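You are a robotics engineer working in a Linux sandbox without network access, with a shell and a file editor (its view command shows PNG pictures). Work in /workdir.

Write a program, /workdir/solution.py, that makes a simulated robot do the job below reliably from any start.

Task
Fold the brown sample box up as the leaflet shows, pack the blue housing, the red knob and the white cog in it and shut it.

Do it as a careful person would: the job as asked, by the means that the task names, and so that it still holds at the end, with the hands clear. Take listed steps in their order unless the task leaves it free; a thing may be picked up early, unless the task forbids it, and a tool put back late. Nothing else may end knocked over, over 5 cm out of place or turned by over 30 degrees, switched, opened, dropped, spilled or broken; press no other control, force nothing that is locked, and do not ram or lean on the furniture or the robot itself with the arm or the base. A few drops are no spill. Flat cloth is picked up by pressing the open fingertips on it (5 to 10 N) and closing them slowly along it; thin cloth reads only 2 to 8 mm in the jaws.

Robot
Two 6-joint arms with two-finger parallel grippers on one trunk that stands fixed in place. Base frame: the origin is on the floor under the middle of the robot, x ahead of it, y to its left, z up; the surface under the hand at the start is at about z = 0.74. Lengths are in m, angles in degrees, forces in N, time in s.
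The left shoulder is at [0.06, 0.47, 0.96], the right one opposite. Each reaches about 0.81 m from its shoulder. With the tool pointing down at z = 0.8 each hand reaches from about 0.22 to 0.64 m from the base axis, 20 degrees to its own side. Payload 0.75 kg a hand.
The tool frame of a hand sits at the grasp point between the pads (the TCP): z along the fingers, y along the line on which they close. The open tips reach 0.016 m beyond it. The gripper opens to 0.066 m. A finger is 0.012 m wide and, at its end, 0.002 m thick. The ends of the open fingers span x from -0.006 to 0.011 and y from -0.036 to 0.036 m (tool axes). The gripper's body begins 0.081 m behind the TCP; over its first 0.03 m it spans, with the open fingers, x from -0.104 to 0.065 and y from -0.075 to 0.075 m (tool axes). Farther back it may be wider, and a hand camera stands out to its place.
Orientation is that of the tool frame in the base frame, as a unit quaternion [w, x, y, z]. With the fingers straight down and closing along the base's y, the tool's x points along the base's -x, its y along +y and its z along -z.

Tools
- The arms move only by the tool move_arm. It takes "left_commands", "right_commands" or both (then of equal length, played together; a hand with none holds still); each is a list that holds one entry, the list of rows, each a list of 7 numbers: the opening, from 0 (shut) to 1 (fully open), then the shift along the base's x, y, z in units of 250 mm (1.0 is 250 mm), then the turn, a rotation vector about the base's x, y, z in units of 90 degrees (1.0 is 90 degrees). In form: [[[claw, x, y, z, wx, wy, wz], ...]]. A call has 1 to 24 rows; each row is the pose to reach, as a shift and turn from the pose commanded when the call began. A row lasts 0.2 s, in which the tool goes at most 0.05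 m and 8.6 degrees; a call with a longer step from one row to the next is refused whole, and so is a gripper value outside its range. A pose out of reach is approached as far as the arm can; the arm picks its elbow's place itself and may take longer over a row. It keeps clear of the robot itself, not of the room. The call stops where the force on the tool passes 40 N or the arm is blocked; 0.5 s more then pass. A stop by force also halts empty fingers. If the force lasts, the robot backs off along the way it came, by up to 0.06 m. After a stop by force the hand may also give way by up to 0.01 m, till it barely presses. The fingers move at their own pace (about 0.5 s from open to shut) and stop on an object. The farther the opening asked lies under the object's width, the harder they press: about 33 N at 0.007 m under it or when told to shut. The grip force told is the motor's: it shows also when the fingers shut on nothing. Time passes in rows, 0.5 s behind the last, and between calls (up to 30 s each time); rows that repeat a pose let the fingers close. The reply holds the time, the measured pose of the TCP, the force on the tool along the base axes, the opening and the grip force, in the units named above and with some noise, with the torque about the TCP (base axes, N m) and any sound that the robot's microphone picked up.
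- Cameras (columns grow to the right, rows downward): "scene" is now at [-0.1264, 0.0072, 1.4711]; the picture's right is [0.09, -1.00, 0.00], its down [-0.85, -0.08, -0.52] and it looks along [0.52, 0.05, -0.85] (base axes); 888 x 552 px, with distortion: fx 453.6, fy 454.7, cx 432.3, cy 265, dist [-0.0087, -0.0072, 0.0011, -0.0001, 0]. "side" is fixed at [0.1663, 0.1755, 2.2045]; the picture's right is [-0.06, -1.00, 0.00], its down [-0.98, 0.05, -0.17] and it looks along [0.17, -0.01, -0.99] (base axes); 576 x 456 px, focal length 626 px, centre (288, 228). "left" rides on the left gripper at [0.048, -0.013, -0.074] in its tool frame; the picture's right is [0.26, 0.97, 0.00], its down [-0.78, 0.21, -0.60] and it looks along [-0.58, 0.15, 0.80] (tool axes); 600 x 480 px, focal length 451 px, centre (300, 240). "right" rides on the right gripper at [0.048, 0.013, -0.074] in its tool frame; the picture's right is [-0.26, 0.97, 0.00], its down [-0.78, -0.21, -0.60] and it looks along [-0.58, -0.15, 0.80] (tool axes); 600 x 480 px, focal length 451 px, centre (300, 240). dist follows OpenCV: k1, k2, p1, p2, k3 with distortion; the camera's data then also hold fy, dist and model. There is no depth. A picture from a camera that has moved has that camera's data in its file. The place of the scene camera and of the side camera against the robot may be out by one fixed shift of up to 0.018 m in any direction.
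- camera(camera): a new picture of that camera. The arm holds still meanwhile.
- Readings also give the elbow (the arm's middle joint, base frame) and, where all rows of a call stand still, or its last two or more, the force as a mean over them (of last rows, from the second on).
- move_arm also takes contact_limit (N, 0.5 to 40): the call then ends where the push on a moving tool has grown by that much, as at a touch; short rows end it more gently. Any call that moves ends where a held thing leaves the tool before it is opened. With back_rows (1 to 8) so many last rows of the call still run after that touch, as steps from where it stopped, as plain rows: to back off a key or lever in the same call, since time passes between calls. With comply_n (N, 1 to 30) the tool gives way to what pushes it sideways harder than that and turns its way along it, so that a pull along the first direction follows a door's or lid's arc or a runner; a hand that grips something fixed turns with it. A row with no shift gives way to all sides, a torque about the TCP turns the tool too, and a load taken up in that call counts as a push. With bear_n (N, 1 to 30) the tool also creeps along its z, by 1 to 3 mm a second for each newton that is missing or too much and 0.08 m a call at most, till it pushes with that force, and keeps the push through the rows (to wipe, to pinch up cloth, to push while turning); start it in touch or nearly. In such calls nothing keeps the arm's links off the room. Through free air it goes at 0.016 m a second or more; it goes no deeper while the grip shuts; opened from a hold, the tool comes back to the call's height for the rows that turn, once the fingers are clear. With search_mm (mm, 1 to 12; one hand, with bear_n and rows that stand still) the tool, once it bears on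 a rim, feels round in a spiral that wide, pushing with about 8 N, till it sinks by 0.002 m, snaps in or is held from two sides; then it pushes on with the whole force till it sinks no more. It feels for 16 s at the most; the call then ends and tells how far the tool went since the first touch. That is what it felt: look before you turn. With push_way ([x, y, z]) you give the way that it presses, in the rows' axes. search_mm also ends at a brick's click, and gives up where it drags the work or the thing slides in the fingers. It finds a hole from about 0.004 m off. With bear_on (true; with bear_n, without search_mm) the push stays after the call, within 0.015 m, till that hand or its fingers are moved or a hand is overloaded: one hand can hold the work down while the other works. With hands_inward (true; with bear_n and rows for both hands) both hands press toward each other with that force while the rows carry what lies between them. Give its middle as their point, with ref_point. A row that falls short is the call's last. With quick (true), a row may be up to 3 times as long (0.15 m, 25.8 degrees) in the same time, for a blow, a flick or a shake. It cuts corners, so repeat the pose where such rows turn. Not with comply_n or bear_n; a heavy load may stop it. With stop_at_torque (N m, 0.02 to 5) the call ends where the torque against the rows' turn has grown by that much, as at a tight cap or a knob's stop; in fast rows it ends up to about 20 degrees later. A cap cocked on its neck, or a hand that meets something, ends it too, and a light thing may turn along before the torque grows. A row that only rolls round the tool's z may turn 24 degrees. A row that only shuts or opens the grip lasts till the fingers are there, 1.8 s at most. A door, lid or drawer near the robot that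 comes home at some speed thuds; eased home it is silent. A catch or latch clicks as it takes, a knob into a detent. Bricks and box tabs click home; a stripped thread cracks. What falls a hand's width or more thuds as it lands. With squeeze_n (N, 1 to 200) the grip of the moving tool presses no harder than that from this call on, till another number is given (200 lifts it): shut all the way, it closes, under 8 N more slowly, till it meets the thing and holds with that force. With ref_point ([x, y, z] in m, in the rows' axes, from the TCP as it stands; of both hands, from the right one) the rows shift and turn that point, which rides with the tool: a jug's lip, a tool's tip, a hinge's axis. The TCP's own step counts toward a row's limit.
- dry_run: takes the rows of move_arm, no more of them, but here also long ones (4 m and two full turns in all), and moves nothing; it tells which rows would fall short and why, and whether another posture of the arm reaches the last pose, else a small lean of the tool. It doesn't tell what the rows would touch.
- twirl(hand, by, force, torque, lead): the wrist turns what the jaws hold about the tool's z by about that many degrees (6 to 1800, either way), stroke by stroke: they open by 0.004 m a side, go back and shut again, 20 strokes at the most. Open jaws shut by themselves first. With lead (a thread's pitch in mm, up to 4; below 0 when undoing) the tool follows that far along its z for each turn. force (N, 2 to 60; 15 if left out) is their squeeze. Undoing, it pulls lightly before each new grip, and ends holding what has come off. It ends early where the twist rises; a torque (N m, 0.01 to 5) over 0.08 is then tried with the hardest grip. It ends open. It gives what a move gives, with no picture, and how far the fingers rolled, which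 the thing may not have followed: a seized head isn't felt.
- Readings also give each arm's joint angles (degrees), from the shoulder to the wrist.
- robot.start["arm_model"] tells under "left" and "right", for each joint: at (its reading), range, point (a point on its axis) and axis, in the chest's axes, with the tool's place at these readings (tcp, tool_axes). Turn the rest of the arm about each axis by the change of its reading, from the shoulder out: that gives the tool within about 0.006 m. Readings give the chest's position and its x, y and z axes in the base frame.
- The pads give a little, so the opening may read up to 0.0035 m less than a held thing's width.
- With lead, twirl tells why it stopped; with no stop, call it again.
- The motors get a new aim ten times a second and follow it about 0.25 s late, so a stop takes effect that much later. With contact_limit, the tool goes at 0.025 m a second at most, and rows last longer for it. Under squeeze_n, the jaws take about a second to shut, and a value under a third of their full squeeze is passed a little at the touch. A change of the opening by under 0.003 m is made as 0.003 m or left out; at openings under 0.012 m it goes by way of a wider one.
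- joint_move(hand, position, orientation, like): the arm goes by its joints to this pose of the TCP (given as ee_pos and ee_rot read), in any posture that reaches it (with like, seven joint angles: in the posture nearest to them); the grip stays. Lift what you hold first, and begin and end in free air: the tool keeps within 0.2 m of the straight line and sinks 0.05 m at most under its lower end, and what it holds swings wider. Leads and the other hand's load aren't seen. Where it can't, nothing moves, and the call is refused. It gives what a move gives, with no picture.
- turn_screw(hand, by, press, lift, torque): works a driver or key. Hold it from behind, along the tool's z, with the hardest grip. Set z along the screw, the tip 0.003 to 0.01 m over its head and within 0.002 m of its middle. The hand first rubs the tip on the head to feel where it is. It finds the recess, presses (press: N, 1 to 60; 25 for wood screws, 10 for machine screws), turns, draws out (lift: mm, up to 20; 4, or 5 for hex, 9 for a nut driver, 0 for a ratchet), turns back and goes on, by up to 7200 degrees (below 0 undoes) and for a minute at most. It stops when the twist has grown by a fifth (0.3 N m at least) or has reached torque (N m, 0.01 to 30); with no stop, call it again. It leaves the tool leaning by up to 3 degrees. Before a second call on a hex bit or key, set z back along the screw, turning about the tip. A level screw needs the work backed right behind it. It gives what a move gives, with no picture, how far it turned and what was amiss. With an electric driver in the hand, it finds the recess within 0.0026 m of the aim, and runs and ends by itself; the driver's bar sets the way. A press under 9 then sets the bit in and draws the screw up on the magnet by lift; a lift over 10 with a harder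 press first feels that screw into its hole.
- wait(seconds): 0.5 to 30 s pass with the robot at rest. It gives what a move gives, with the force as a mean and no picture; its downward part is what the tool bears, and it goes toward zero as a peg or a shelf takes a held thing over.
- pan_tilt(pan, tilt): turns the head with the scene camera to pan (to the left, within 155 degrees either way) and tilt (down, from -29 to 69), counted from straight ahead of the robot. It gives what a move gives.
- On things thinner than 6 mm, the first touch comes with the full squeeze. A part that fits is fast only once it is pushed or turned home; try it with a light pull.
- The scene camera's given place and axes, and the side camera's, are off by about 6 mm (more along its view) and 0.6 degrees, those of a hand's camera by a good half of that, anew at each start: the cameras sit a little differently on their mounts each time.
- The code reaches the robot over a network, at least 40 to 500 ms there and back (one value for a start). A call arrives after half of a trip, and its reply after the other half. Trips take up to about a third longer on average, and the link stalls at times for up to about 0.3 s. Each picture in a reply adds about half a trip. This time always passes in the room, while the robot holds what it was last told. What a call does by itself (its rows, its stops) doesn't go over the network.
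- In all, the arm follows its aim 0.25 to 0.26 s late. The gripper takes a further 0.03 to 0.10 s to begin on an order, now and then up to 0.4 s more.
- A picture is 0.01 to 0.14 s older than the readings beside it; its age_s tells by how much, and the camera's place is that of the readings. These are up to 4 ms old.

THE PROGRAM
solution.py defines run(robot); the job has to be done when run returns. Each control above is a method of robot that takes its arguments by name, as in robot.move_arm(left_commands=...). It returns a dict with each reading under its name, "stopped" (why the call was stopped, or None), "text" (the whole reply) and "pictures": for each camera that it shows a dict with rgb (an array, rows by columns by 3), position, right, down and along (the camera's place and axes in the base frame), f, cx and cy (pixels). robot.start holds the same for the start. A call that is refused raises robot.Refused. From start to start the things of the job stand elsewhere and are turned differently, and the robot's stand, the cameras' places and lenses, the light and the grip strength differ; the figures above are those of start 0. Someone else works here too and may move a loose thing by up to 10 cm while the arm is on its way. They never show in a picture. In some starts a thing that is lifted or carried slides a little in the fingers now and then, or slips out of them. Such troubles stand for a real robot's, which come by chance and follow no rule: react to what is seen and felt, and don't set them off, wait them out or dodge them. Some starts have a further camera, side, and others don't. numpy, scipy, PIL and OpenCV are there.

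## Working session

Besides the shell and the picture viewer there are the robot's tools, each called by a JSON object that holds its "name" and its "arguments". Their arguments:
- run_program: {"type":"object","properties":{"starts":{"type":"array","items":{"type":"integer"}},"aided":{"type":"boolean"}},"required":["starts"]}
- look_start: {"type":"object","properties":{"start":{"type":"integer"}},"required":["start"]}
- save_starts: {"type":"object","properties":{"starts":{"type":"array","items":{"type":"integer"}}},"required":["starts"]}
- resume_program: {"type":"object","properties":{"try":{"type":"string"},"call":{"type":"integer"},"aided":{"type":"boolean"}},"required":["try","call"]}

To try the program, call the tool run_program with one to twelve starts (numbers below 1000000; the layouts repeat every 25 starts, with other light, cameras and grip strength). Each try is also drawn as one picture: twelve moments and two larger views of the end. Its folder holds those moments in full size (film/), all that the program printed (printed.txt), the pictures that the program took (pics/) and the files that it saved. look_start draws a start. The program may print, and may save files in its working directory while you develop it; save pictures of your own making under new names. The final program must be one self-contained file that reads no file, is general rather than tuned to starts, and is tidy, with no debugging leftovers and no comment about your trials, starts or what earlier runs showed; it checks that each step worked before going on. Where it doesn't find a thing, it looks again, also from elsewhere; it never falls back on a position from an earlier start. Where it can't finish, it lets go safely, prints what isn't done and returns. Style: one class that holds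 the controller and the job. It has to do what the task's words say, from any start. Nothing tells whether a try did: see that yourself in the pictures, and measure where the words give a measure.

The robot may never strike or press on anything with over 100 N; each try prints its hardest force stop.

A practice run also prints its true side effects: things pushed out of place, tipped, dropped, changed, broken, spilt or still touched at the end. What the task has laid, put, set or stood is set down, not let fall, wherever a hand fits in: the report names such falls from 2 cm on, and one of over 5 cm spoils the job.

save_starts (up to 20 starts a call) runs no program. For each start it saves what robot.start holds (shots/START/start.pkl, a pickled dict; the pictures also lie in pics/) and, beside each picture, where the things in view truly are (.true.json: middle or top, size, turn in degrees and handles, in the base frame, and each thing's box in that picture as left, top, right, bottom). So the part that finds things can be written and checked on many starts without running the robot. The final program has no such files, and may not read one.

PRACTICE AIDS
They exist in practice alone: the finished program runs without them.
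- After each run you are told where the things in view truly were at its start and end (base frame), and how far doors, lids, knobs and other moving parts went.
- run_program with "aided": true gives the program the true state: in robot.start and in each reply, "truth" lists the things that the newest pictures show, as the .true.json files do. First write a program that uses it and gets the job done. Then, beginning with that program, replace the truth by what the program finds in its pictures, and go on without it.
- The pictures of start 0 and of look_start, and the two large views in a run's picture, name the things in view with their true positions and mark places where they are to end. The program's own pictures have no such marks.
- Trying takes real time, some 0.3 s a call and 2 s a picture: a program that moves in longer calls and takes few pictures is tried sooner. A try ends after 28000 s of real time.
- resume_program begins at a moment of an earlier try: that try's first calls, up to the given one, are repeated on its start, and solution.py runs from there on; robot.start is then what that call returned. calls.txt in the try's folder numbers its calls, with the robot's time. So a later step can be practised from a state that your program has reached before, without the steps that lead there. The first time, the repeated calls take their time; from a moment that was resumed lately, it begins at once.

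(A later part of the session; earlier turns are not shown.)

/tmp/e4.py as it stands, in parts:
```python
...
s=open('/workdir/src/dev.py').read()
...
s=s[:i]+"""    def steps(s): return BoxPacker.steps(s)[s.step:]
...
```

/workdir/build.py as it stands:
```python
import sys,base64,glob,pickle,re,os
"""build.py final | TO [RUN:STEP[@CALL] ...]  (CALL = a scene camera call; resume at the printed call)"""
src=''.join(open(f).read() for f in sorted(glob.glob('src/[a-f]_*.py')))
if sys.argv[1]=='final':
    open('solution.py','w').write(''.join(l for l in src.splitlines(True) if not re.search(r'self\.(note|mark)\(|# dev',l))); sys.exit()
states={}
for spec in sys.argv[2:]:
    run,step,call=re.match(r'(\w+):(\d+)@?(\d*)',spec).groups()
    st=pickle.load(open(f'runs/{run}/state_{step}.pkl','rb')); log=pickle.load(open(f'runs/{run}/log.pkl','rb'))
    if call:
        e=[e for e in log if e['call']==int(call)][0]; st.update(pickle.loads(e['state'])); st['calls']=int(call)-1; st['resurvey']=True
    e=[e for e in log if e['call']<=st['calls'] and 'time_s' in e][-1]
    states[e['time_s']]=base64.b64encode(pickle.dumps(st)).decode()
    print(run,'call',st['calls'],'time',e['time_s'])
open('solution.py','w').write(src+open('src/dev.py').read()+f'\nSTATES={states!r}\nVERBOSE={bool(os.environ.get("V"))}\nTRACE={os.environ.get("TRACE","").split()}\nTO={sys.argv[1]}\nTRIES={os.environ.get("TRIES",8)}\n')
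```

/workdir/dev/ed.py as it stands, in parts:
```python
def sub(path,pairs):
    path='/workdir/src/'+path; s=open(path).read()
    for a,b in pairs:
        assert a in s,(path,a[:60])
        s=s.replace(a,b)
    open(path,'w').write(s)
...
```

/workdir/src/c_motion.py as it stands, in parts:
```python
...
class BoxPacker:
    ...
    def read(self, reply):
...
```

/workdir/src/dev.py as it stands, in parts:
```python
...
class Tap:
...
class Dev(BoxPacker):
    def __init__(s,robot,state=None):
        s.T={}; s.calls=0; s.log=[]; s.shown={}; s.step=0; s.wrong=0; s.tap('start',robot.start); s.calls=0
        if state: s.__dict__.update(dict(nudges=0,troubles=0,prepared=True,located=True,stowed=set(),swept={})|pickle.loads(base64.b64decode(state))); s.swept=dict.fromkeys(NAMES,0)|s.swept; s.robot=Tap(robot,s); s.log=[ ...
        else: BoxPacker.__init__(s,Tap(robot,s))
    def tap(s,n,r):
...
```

```bash
cd /workdir && cat src/c_motion.py src/d_see.py
```

```text
# ---------------------------------------------------------------- the job

class BoxPacker:
    """Drives both arms, keeps an estimate of the box and of the arms' errors, and does the job."""

    def __init__(self, robot):
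        self.robot = robot
        self.arms = {hand: SimpleNamespace(sign=sign, shoulder=np.array([0.06, -0.47 * sign, 0.96]), bias=np.zeros(6),
                                           way=np.zeros(6), push=NONE, at=NONE, gain=np.ones(3), parked=False, lost=True)
                     for hand, sign in zip(HANDS, (-1, 1))}
        self.x = np.r_[0.4, np.zeros(HEAD.stop - 1)]
        self.spread = np.diag(np.r_[[1e-4] * SHAPE.stop, OFFSET, PLAY, OFFSET, PLAY, 0.012, 0.012, 0.014, [0.01] * 3] ** 2)
        self.items, self.expected, self.held, self.stowed = {}, {}, None, set()
        self.prised, self.swept = dict.fromkeys(NAMES, 0), dict.fromkeys(NAMES, 0)
        self.leaflet = np.array([0.55, 0, TABLE]), np.array([-1.0, 0, 0]), 0.6
        self.table = SimpleNamespace(front=0.26, right=-0.6, left=0.6)
        self.located, self.prepared, self.clicked, self.nudges, self.troubles = False, False, False, 0, 0
        self.read(robot.start)
        for hand, arm in self.arms.items():
            picture = robot.start['pictures'].get(hand) or self.picture(hand)
            p, R = arm.read
            arm.mount = ((np.array(picture['position']) - p) @ R, R.T @ camera_axes(picture))
            arm.opening = min(arm.width, OPEN)
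            self.adopt(hand)

    # ------------------------------------------------------------ moving

    def read(self, reply):
        for hand, arm in self.arms.items():
            w, *xyz = reply[hand + '_ee_rot']
            arm.read = np.array(reply[hand + '_ee_pos']), Rotation.from_quat([*xyz, w]).as_matrix()
            arm.q = inverse(arm, *arm.read)
            arm.width = reply[hand + '_gripper_width']
            arm.force = np.array(reply[hand + '_force'])
        self.clicked |= bool(re.search(r'heard:.*click', reply.get('text', '')))
        return reply

    def picture(self, camera):
        picture = self.robot.camera(camera=camera)['pictures'][camera]
        rgb = picture['rgb'] * self.arms[camera].gain if camera in HANDS else balanced(picture['rgb'])
        return dict(picture, camera=camera, rgb=rgb)

    def pose(self, hand):
        """Where the tool truly is, as far as is known."""
        arm = self.arms[hand]
        return forward(arm, arm.q + offsets(self.x, hand))

    def lag(self, hand):
        """How much higher than its aim the tool is."""
        return self.pose(hand)[0][2] - self.arms[hand].p[2]

    def adopt(self, hand):
        """Takes the measured pose as the commanded one, as the robot does after a stop."""
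        arm = self.arms[hand]
        arm.sent, arm.aim, arm.push, arm.lost = arm.read, arm.q.copy(), NONE, True
        arm.p, arm.R = self.pose(hand)

    def command(self, hand, p, R, push):
        """The pose to send so that the soft arm, with its friction and sag, gets to p, R and pushes so."""
        arm = self.arms[hand]
        q = inverse(arm, p, R) - offsets(self.x, hand)
        arm.way = np.clip(arm.way + (q - arm.aim) / (0.1 * RAD), -1, 1)
        arm.aim = q
        upper, fore = UPPER * np.sin(q[1] + BEND), FORE * np.sin(q[1] + q[2])
        load = np.array([0, 2 * upper + fore, fore, 0, 0, 0]) + 0.06 * forward(arm, q, True)[3:].T @ np.cross(UP, R[:, 2])
        friction = (STICTION + DRAG * np.abs(load)) * arm.way
        return forward(arm, q + arm.bias + friction - SAG * load + yielding(arm, q, push))

    def move(self, hand, waypoints, step=0.035, turn=7, hold=0, loose=True, **options):
        """Runs a hand through waypoints (TCP, axes, opening, push); what is None or left out stays as it is."""
        arm = self.arms[hand]
        arm.parked = False
        rows = [(*arm.sent, arm.opening)]
        for waypoint in waypoints:
            p0, R0, w0, f0 = start = arm.p, arm.R, arm.opening, arm.push
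            p1, R1, w1, f1 = [old if new is None else new for old, new in zip(start, (*waypoint, None, None, None))]
            swing = rotvec(R1 @ R0.T)
            count = int(max(np.linalg.norm(p1 - p0) / step, np.linalg.norm(swing) / RAD / turn) - 1e-6) + 1
            for t in np.arange(1, count + 1) / count:
                p, R = self.command(hand, p0 + (p1 - p0) * t, rot(swing * t) @ R0, f0 + (f1 - f0) * t)
                last_p, last_R, _ = rows[-1]
                change = rotvec(R @ last_R.T)
                parts = int(max(np.linalg.norm(p - last_p) / 0.049, np.linalg.norm(change) / RAD / 8.5)) + 1
                rows += [(last_p + (p - last_p) * s, rot(change * s) @ last_R, w0 + (w1 - w0) * t)
                         for s in np.arange(1, parts + 1) / parts]
            arm.p, arm.R, arm.opening, arm.push = p1, R1, w1, f1
        rows = rows[1:] + [rows[-1]] * hold
        while rows:
            part, rows = rows[:24], rows[24:]
            commands = [[float(np.clip(w / OPEN, 0, 1)), *((p - arm.sent[0]) / 0.25).tolist(),
                         *(rotvec(R @ arm.sent[1].T) / (np.pi / 2)).tolist()] for p, R, w in part]
            reply = self.read(self.robot.move_arm(**{hand + '_commands': [commands]}, **options))
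            arm.sent, stop = part[-1][:2], reply['stopped'] or ''
            if loose and 'left the tool' in stop:
                row = re.search(r'row (\d+)', stop)
                done = int(np.clip(int(row[1]), 1, len(part))) if row else len(part)
                arm.sent, rows = part[done - 1][:2], part[done:] + rows
                for each in OTHER[hand], hand:
                    self.anchor(each)
            elif stop:
                for each in HANDS:
                    self.adopt(each)
                arm.opening = arm.width
                raise RuntimeError(f'the {hand} hand was {stop}')
            elif short := re.search(r'out of reach.*?: (.*?) \((.*)', reply['text']):
                self.note('SHORT ' + short[0][42:])
                if str(len(part)) in re.findall(r'\d+', short[1]) or 'would meet' in short[2]:
                    self.adopt(hand)
                    self.anchor(hand)
                    raise RuntimeError(f'the {hand} hand fell short ({short[2]}')

    def go(self, hand, p=None, R=None, opening=None, push=None, **options):
        self.move(hand, [(p, R, opening, push)], **options)

    def rise(self, hand, height, **options):
        self.go(hand, self.arms[hand].p + UP * height, push=NONE, **options)

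    def settle(self, hand):
        """Learns what is left of the arm's resting error in free air and takes it out."""
        arm = self.arms[hand]
        for _ in range(2):
            if np.linalg.norm(self.pose(hand)[0] - arm.p) < MM:
                break
            error = arm.aim - arm.q
            off = np.abs(error) > 0.08 * RAD
            arm.bias += error * off * (np.abs(arm.way) > 0.99)
            arm.way[off] = np.sign(error[off])
            self.go(hand, hold=1)

    def anchor(self, hand):
        """Sends the commanded pose as an absolute one, since a stop makes the robot forget it."""
        arm = self.arms[hand]
        p, R = arm.sent
        x, y, z, w = Rotation.from_matrix(R).as_quat()
        q = inverse(arm, p, R) / RAD * [arm.sign, 1, 1, arm.sign, 1, arm.sign]
        self.read(self.robot.joint_move(hand=hand, position=p.tolist(), orientation=[w, x, y, z],
                                        like=[q[0], q[1], 0, *q[2:]]))
        arm.lost = False

    def feel_floor(self, hand, p):
        """Lowers a hand, at last with a light push, till it rests on something; tells how much higher than p that is."""
        for height, force in (0.006, 0), (0, 0), (0, 6), (-0.005, 6), (-0.01, 6):
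            self.go(hand, p + UP * height, push=-UP * force, step=0.005, hold=1)
            if self.lag(hand) > (-0.0035 if force else 0.005):
                break
        self.note(f'floor {(height + self.lag(hand)) * 1e3:.1f} at {height * 1e3:.0f}/{force} {hand}')
        return height + self.lag(hand)

    def touch_down(self, hand, p, R):
        self.go(hand, p + UP * 0.012, R, step=0.02, hold=1)
        self.settle(hand)
        return self.feel_floor(hand, p)

    # ------------------------------------------------------------ choosing poses

    def balls(self, hand, keys=None):
        """The room a hand takes up now, or over some key poses."""
        arm = self.arms[hand]
        return np.vstack([hand_balls(arm, *key[:3]) for key in keys or [(arm.p, arm.R, arm.opening)]])

    def room(self, balls, others=()):
        """The free room round each ball: to the table, the deck, the leaflet, what stands aside, items and other balls."""
        centre, radius = balls[:, :3], balls[:, 3]
        deck = np.linalg.norm(np.maximum(centre[:, ::2] - DECK, 0), axis=1) - 0.02
        foot, facing, half = self.leaflet
        leaflet = np.hypot(np.maximum((centre - foot) @ (facing + 0.35 * UP) / 1.06, 0),
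                           np.maximum(np.abs((centre - foot) @ np.cross(UP, facing)) - half, 0))
        aside = np.minimum(centre[:, 1] - self.table.right, self.table.left - centre[:, 1]) + 0.04
        aside = np.hypot(np.maximum(aside, 0), np.maximum(centre[:, 2] - 0.95, 0))
        items = np.array([[*item.centre, item.radius] for item in self.items.values()])
        return np.minimum.reduce([centre[:, 2] - TABLE - 1.2 * radius, deck - radius, leaflet - radius, aside - radius,
                                  ball_gap(balls, items), ball_gap(balls, others) - 0.012])

    def clearance(self, balls, others=()):
        return min(self.room(balls, others).min(), card_gap(panel_frames(self.x), balls).min())

    def choose(self, keys, dislike, others=(), touching=0.016, limit=np.inf, **choices):
        """The best mix of choices, by its dislike and by reach and clearance at its key poses."""
        options = [SimpleNamespace(**dict(zip(choices, mix))) for mix in product(*choices.values())]
        best, least = None, limit
        for option in sorted(options, key=dislike):
            arm, worst = self.arms[option.hand], 0
            if dislike(option) >= least:
                break
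            for p, R, width, x in keys(option):
                balls = hand_balls(arm, p, R, width)[4:]
                card = card_gap(panel_frames(x), balls)
                gaps = np.array([self.room(balls, others).min(), card[6:].min(), card[:6].min() + touching])
                worst = max(worst, strain(arm, p, R) + over((0.012 + 0.004 * self.troubles - gaps) / 0.009).sum())
                if dislike(option) + worst >= least:
                    break
            else:
                best, least = option, dislike(option) + worst
                best.cost = least
        return best

    def travel(self, hand, p, R, opening):
        """Takes a free hand to a pose by its joints, over whatever is in the way."""
        arm, others = self.arms[hand], self.balls(OTHER[hand])
        routes = []
        for leave, arrive in sorted(product((0, 0.04, 0.09, 0.15, 0.22), repeat=2), key=sum):
            q0, q1 = inverse(arm, arm.p + UP * leave, arm.R), inverse(arm, p + UP * arrive, R)
            count = int((np.abs(q1 - q0) / RAD / [4, 5, 6, 8, 8, 8]).max()) + 1
            route = [(*forward(arm, q0 + (q1 - q0) * t), arm.opening + (opening - arm.opening) * t)
                     for t in np.linspace(0, 1, count + 1)]
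            gap = min(self.clearance(hand_balls(arm, *key), others) for key in route)
            routes.append((gap, route))
            if gap > 0.02:
                break
        route = max(routes, key=lambda entry: entry[0])[1]
        self.move(hand, [(*key, NONE) for key in route] + [(p, R)], step=0.045, turn=8.4, hold=1, squeeze_n=200)
        if arm.lost:
            self.anchor(hand)

    def park(self, hand):
        arm = self.arms[hand]
        if not arm.parked:
            self.travel(hand, np.array([0.31, -0.45 * arm.sign, 0.99]), aim(5 * arm.sign, 0), arm.opening)
            arm.parked = True

    def heading(self, hand, p):
        d = p - self.arms[hand].shoulder
        return np.arctan2(d[1], d[0]) / RAD

    # ------------------------------------------------------------ seeing

    def loosen(self, part, by):
        i = np.arange(len(self.x))[part]
        self.spread[i, i] += np.square(by)

    def slacken(self, hand):
        """Half forgets how the play in an arm's joints lay at the last picture."""
        play = np.arange(len(self.x))[JOINTS[hand]][6:]
        self.x[play] /= 2
        self.spread[play] /= 2
        self.spread[:, play] /= 2
        self.loosen(JOINTS[hand], np.r_[0.15 * PLAY, 0.87 * PLAY])

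    def assume(self, angles, doubt):
        """Takes some creases to be at given angles, within a doubt (all in degrees)."""
        self.x = bent(self.x, angles)
        for k in map(slot, angles):
            self.spread[k] = self.spread[:, k] = 0
            self.spread[k, k] = (doubt * RAD) ** 2

    def angle(self, *names):
        return sum(self.x[slot(name)] for name in names) / RAD

    def viewpoint(self, picture, x=None):
        """Where the camera of a new picture truly is, and its axes."""
        x, arm = self.x if x is None else x, self.arms.get(picture['camera'])
        if arm is None:
            axes = camera_axes(picture)
            return np.array(picture['position']) + x[HEAD][:3], axes @ rot(x[HEAD][3:])
        p, R = forward(arm, arm.q + offsets(x, picture['camera']))
        return p + R @ arm.mount[0], R @ arm.mount[1]

    def hidden(self, picture):
        """The part of a picture that the hands and the items may cover."""
        camera, (eye, axes) = picture['camera'], self.viewpoint(picture)
        mask = np.zeros(picture['rgb'].shape[:2], np.uint8)
        if camera in HANDS:
            mask |= finger_mask(picture, self.arms[camera].mount, self.arms[camera].width)
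        balls = np.vstack([self.balls(hand) for hand in HANDS if hand != camera]
                          + [[*item.centre, item.radius - 0.009] for item in self.items.values()])
        depths = (balls[:, :3] - eye) @ axes[:, 2]
        for pixel, radius, depth in zip(project(picture, eye, axes, balls[:, :3]), balls[:, 3], depths):
            if depth > 0.04 and np.abs(pixel).max() < 3000:
                cv2.circle(mask, pixel.astype(int).tolist(), int(picture['f'] * (radius + 0.012) / depth), 1, -1)
        return mask

    def look(self, picture, reaches=(40, 28, 20, 12, 8, 5, 4, 3), tolerance=0.2):
        """Fits box and camera to the card's edges in a picture; tells whether the picture bears the fit out."""
        camera, tint, mask = picture['camera'], tints(picture['rgb']), self.hidden(picture)
        if camera in HANDS:
            self.slacken(camera)
        x, information = self.x.copy(), np.linalg.inv(self.spread)
        free = [k for k in np.r_[SHAPE, JOINTS.get(camera, HEAD)] if self.spread[k, k] > 1e-7]
        for reach in reaches:
            points, found, normals, seen = match_edges(picture, tint, mask, *self.viewpoint(picture, x), x, reach)

            def residuals(x):
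                pixels = project(picture, *self.viewpoint(picture, x), on_edges(panel_frames(x), points))
                return ((pixels - found) * normals).sum(1)[seen]

            x, total, _ = robust_fit(residuals, x, self.x, information, max(2 if camera in HANDS else 1, reach / 4), free)
        self.wrong = mismatch(picture, tint, mask, *self.viewpoint(picture, x), x)  # dev
        if mismatch(picture, tint, mask, *self.viewpoint(picture, x), x) > tolerance:
            return False
        self.x, self.spread = x, np.linalg.inv(total)
        for hand, arm in self.arms.items():
            arm.p, arm.R = forward(arm, arm.aim + offsets(x, hand))
        return True

    def sight_box(self, picture, turns):
        """Finds the box in a picture, and how far the creases that were worked on are bent now."""
        view, before = top_view(picture, *self.viewpoint(picture)), (self.x.copy(), self.spread.copy())
        springy = [k for k in map(slot, NAMES[1:]) if self.spread[k, k] > 1e-7]
        shapes = [self.x] + [bent(self.x, dict(zip(self.expected, angles))) for angles in zip(*self.expected.values())]
        self.x = max(shapes + [best_pose(view, x, turns) for x in shapes], key=lambda x: agreement(view, x)).copy()
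        for reaches in (8, 6, 4, 3), (3, 2, 2, 1.5):
            self.spread = before[1].copy()
            self.loosen(POSE, [0.1, 0.1, 0.2])
            self.loosen(springy, 1.2 * RAD)
            self.assume({name: self.angle(name) for name in self.expected}, 5)
            found = agreement(view, self.x) > 4000 and self.look(picture, reaches, 0.08 if picture['camera'] in HANDS else 0.2)
            if reaches[0] > 3:
                self.x = best_bend(view, self.x, self.expected)
        if not found:
            self.x, self.spread = before
        return found

    def sight_item(self, name, picture):
        known = self.items.get(name)
        item = find_item(name, picture, *self.viewpoint(picture), known and known.centre)
        if item:
            self.items[name] = item
        return item

    def views(self):
        """Pictures of the table: from the head with the arms out of the way, then from the hands."""
        for hand in HANDS:
            self.park(hand)
        yield self.picture('scene')
        for hand, arm in self.arms.items():
            for x, y in (0.24, 0.15), (0.36, 0.3), (0.24, 0.36):
                p = np.array([x, -y * arm.sign, 1.02])
                self.travel(hand, p, aim(self.heading(hand, p), 0), OPEN)
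                yield self.picture(hand)
            self.park(hand)
        yield self.picture('scene')

    def survey(self):
        """Finds the box anew, and those items that are in view."""
        for picture in self.views():
            if self.sight_box(picture, range(-45, 46, 3) if self.located else range(0, 360, 3)):
                self.expected, self.located = {}, True
                for name in ITEMS:
                    self.sight_item(name, picture)
                self.note('survey')
                return picture
        raise RuntimeError('the box is not to be found')

    def search(self, name):
        if not any(self.sight_item(name, picture) for picture in self.views()):
            raise RuntimeError(f'the {name} is not to be found')

    def inspect(self, name):
        """Measures a flap's angle by a hand camera that sees its edge against the table, not against other card."""
        c, out, _, axis = crease(bent(self.x, {name: 0}), name, FLAPS[name].spots[0])

        def keys(o):
            eye = c - out * 0.07 + axis * o.along + UP * 0.19
            R = aim(np.angle((c - eye) @ PLANE, deg=True), 0)
            return [(eye - R @ self.arms[o.hand].mount[0], R, OPEN, self.x)]

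        o = self.choose(keys, lambda o: abs(abs(o.along) - 0.12) * 10, hand=HANDS, along=(0.12, -0.12, 0.16, -0.16))
        self.park(OTHER[o.hand])
        self.travel(o.hand, *keys(o)[0][:3])
        picture, before = self.picture(o.hand), (self.x.copy(), self.spread.copy())
        tint, mask, viewpoint = tints(picture['rgb']), self.hidden(picture), self.viewpoint(picture)
        self.assume({name: min(range(0, 106, 5), key=lambda angle: mismatch(picture, tint, mask, *viewpoint,
                                                                           bent(self.x, {name: angle})))}, 6)
        if not self.look(picture):
            self.x, self.spread = before
        self.note('look')

    def lid_is_level(self):
        """Whether the shut box's far outline runs along its near one; a lid that stands proud slants it."""
        picture, far, slopes = next(self.views()), np.sign(np.cos(self.x[2])), []
        eye, axes = self.viewpoint(picture)
        for side, height in (far, 53), (-far, 0):
            line = np.array([on_panel(self.x, 'base', 93 * side, v, height) for v in range(-64, 51, 2)])
            pixels = project(picture, eye, axes, line)
            normals = across_line(np.gradient(pixels, axis=0)) * -side
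            found = find_edges(tints(picture['rgb']).brown, pixels, normals, 9)[0]
            points = on_level(eye, rays(picture, axes, found), TABLE)
            slopes.append(theilslopes(points[:, 0], points[:, 1])[0])
        self.slant = (slopes[1] - slopes[0]) * far / RAD  # dev
        self.note(f'slant {self.slant:.1f}')
        return (slopes[1] - slopes[0]) * far < 2.2 * RAD

    def map_table(self, picture):
        view = top_view(picture, *self.viewpoint(picture))
        self.table, self.leaflet = find_table(view), find_leaflet(view) or self.leaflet

    def calibrate(self, hand):
        """Learns a hand camera's place and colour cast, and the arm's errors, from close over the blank."""
        arm = self.arms[hand]

        def keys(o):
            p = on_panel(self.x, 'base', 0, o.v, 90)
            return [(p, aim(self.heading(hand, p), o.lean), OPEN, self.x)]

        o = self.choose(keys, lambda o: abs(o.v - 50) / 300 + o.lean / 30, hand=[hand], v=(-60, 0, 60, 120, 200),
                        lean=(0, 10, 20, 30))
        self.travel(hand, *keys(o)[0][:3])
        picture = self.picture(hand)
        arm.mount = fit_mount(picture, arm.mount, arm.width) or arm.mount
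        pixels, card = surroundings(picture, self.hidden(picture), *self.viewpoint(picture), self.x)
        gain = arm.gain * CARD_COLOUR / (np.median(picture['rgb'][pixels][card], axis=0) + 0.1)
        arm.gain = gain / gain.mean()
        if not self.look(self.picture(hand), (70, 55, 40, 28, 20, 12, 8, 5, 4, 3)):
            raise RuntimeError('the box is not as it was seen')
```

```bash
cd /workdir && python3 - <<'E'
exec(open('/workdir/dev/ed.py').read())
sub('dev.py',[("s.robot=Tap(robot,s); s.log=[]\n","s.robot=Tap(robot,s); s.log=[]; [a.__dict__.setdefault('gain',np.ones(3)) for a in s.arms.values()]\n")])
E
python3 build.py 99 083_start108:20@853 083_start107:14
```

```text
083_start108 call 852 time 1554.7
083_start107 call 720 time 1354.0
```

{"name": "resume_program", "arguments": {"try": "083_start108", "call": 852, "aided": true}}

```text
start 108: the program ran to its end; ended at 1631 s after 13 calls; force stops 0; side effects: none; picture: runs/087_start108/film.png
truly, at the start (base frame, m): brown sample box middle [0.338, -0.052, 0.741], turned 21.0 degrees; blue housing middle [0.426, 0.357, 0.75], turned -70.0 degrees; brown sample box inside top [0.337, -0.051, 0.743], turned 21.0 degrees; red knob middle [0.426, -0.307, 0.75], turned -67.0 degrees; white cog middle [0.389, -0.455, 0.75], turned 59.0 degrees; brown sample box back wall middle [0.298, 0.049, 0.741], turned to -0.0 degrees (shut 90.0, open 0.0); brown sample box right back ear middle [0.409, 0.091, 0.741], turned to 0.0 degrees (shut 90.0, open 0.0); brown sample box lid middle [0.261, 0.144, 0.741], turned to -0.0 degrees (shut 90.0, open 0.0); brown sample box right lid wing middle [0.36, 0.187, 0.741], turned to 0.0 degrees (shut 90.0, open 0.0); brown sample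 box right side middle [0.448, -0.009, 0.741], turned to -0.0 degrees (shut 90.0, open 0.0); brown sample box inner wall middle [0.399, -0.208, 0.741], turned to -0.0 degrees (shut 90.0, open 0.0); brown sample box wall top middle [0.388, -0.181, 0.741], turned to -0.0 degrees (shut 90.0, open 0.0); brown sample box left front ear middle [0.267, -0.195, 0.741], turned to -0.0 degrees (shut 90.0, open 0.0); brown sample box front wall middle [0.377, -0.153, 0.741], turned to -0.0 degrees (shut 90.0, open 0.0); brown sample box left back ear middle [0.189, 0.005, 0.741], turned to 0.0 degrees (shut 90.0, open 0.0); brown sample box left lid wing middle [0.16, 0.109, 0.741], turned to 0.0 degrees (shut 90.0, open 0.0)
truly, at the end (base frame, m): brown sample box middle [0.385, -0.056, 0.741], turned -2.0 degrees; spacer tube middle [0.275, -0.757, 0.828], turned -90.0 degrees; trimmed frame middle [0.467, -0.726, 0.815], turned 179.0 degrees; brown sample box wall top middle [0.383, -0.134, 0.795], turned to 82.2 degrees (shut 90.0, open 0.0); brown sample box front wall middle [0.382, -0.137, 0.768], turned to 89.5 degrees (shut 90.0, open 0.0); brown sample box inner wall middle [0.383, -0.13, 0.769], turned to 96.9 degrees (shut 90.0, open 0.0); spacer tube middle [0.275, -0.817, 0.828], turned -90.0 degrees; trimmed frame middle [0.451, -0.794, 0.815], turned -1.0 degrees; peg board middle [0.275, -0.787, 0.76], turned -90.0 degrees
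truly, parts that move: brown sample box back wall turns from 90 (shut) to 0 (open) degrees: -0 at the start, -0 to 89.5 on the way, 87.7 at the end; brown sample box right back ear turns from 90 (shut) to 0 (open) degrees: 0 at the start, 0 to 0 on the way, 0 at the end; brown sample box lid turns from 90 (shut) to 0 (open) degrees: -0 at the start, -0 to 93 on the way, 92.7 at the end; brown sample box right lid wing turns from 90 (shut) to 0 (open) degrees: 0 at the start, 0 to 102.1 on the way, 101.8 at the end; brown sample box right side turns from 90 (shut) to 0 (open) degrees: -0 at the start, -0 to 90 on the way, 90 at the end; brown sample box inner wall turns from 90 (shut) to 0 (open) degrees: -0 at the start, -0 to 96.9 on the way, 96.9 at the end; brown sample box wall top turns from 90 (shut) to 0 (open) degrees: -0 at the start, -0 to 82.2 on the way, 82.2 at the end; brown sample box left front ear turns from 90 (shut) to 0 (open) degrees: -0 at the start, -0 to -0 on the way, -0 at the end
```

{"name": "resume_program", "arguments": {"try": "083_start107", "call": 720, "aided": true}}

```text
start 107: the program ran to its end; ended at 1587 s after 142 calls; force stops 0; side effects: none; picture: runs/088_start107/film.png
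truly, at the start (base frame, m): brown sample box middle [0.368, 0.075, 0.741], turned 16.0 degrees; blue housing middle [0.308, 0.486, 0.75], turned 42.0 degrees; brown sample box inside top [0.367, 0.077, 0.743], turned 16.0 degrees; red knob middle [0.38, -0.238, 0.75], turned -160.0 degrees; white cog middle [0.311, -0.189, 0.75], turned 61.0 degrees; brown sample box left front ear middle [0.285, -0.061, 0.741], turned to -0.0 degrees (shut 90.0, open 0.0); brown sample box back wall middle [0.337, 0.179, 0.741], turned to -0.0 degrees (shut 90.0, open 0.0); brown sample box lid middle [0.308, 0.278, 0.741], turned to 0.0 degrees (shut 90.0, open 0.0); brown sample box right back ear middle [0.451, 0.211, 0.741], turned to 0.0 degrees (shut 90.0, open 0.0); brown sample box left side middle [0.254, 0.042, 0.741], turned to 0.0 degrees (shut 90.0, open 0.0); brown sample box right lid wing middle [0.411, 0.311, 0.741], turned to 0.0 degrees (shut 90.0, open 0.0); brown sample box front wall middle [0.398, -0.029, 0.741], turned to -0.0 degrees (shut 90.0, open 0.0); brown sample box wall top middle [0.406, -0.058, 0.741], turned to -0.0 degrees (shut 90.0, open 0.0); brown sample box inner wall middle [0.415, -0.086, 0.741], turned to -0.0 degrees (shut 90.0, open 0.0); brown sample box left back ear middle [0.224, 0.145, 0.741], turned to 0.0 degrees (shut 90.0, open 0.0); brown sample box left lid wing middle [0.204, 0.251, 0.741], turned to 0.0 degrees (shut 90.0, open 0.0)
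truly, at the end (base frame, m): brown sample box middle [0.382, -0.032, 0.741], turned -2.0 degrees; blue housing middle [0.382, 0.005, 0.753], turned -57.0 degrees; brown sample box inside top [0.382, -0.03, 0.743], turned -2.0 degrees; red knob middle [0.418, -0.063, 0.753], turned -158.0 degrees; white cog middle [0.335, -0.064, 0.753], turned 71.0 degrees; trimmed frame middle [0.417, -0.626, 0.815], turned 179.0 degrees; spacer tube middle [0.225, -0.657, 0.828], turned -90.0 degrees; trimmed frame middle [0.401, -0.694, 0.815], turned -1.0 degrees; spacer tube middle [0.225, -0.717, 0.828], turned -90.0 degrees; peg board middle [0.225, -0.687, 0.76], turned -90.0 degrees; trimmed frame middle [0.419, -0.762, 0.815], turned -179.0 degrees; brown sample box wall top middle [0.38, -0.11, 0.795], turned to 78.8 degrees (shut 90.0, open 0.0); brown sample box front wall middle [0.38, -0.113, 0.768], turned to 89.6 degrees (shut 90.0, open 0.0); brown sample box inner wall middle [0.38, -0.106, 0.77], turned to 100.3 degrees (shut 90.0, open 0.0); brown sample box lid flap middle [0.38, -0.103, 0.77], turned to 88.8 degrees (shut 90.0, open 0.0); trimmed frame middle [0.403, -0.83, 0.815], turned 1.0 degrees
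truly, parts that move: brown sample box left front ear turns from 90 (shut) to 0 (open) degrees: -0 at the start, -0 to -0 on the way, -0 at the end; brown sample box back wall turns from 90 (shut) to 0 (open) degrees: -0 at the start, -0 to 90.5 on the way, 89.6 at the end; brown sample box lid turns from 90 (shut) to 0 (open) degrees: 0 at the start, 0 to 91.3 on the way, 91.3 at the end; brown sample box right back ear turns from 90 (shut) to 0 (open) degrees: 0 at the start, 0 to 90 on the way, 89.6 at the end; brown sample box left side turns from 90 (shut) to 0 (open) degrees: 0 at the start, 0 to 89.8 on the way, 89.3 at the end; brown sample box right lid wing turns from 90 (shut) to 0 (open) degrees: 0 at the start, 0 to 102.3 on the way, 102.2 at the end; brown sample box front wall turns from 90 (shut) to 0 (open) degrees: -0 at the start, -0 to 90.3 on the way, 89.6 at the end; brown sample box wall top turns from 90 (shut) to 0 (open) degrees: -0 at the start, -0 to 78.8 on the way, 78.8 at the end
```

```bash
cd /workdir && cat runs/087_start108/notes.txt | cut -c1-200; echo; grep -E "==|TROUBLE|STOP|slant|PRINT" runs/088_start107/notes.txt | cut -c1-200
```

```text
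   item housing scene None [ 0.38 -0.01  0.75]
   item knob scene None [ 0.42 -0.07  0.75]
   item cog scene None [ 0.34 -0.07  0.75]
[853] survey wt=82 iw=97 fl=91 @385,-56,-2 err 4,6,0.6 bw+44 lid+90 fl-41 w0.03
== 21 [853] shut the lid
[854] slant 4.6 @385,-56,-2 
[859] peak r:e0,-1,-1 F-4,-6,6 w40 bw=90 lid=93 fl=87 @385,-55,-2 
   item housing scene None [ 0.38 -0.01  0.75]
   item knob scene None [ 0.42 -0.07  0.75]
   item cog scene None [ 0.34 -0.07  0.75]
[864] survey bw=88 @385,-56,-2 err 1,7,0.6 fl-34 w0.04
[865] slant 0.1 @385,-56,-2 
== 22 [865] press the lid home
PRINT The box is folded, packed and shut.

== 15 [744] pack the housing
== 16 [771] pack the knob
== 17 [797] pack the cog
== 18 [797] pack the housing
== 19 [797] pack the knob
== 20 [797] pack the cog
== 21 [860] shut the lid
[861] slant -0.3 @382,-32,-2 
[862] slant -0.5 @382,-32,-2 
== 22 [862] press the lid home
PRINT The box is folded, packed and shut.
```

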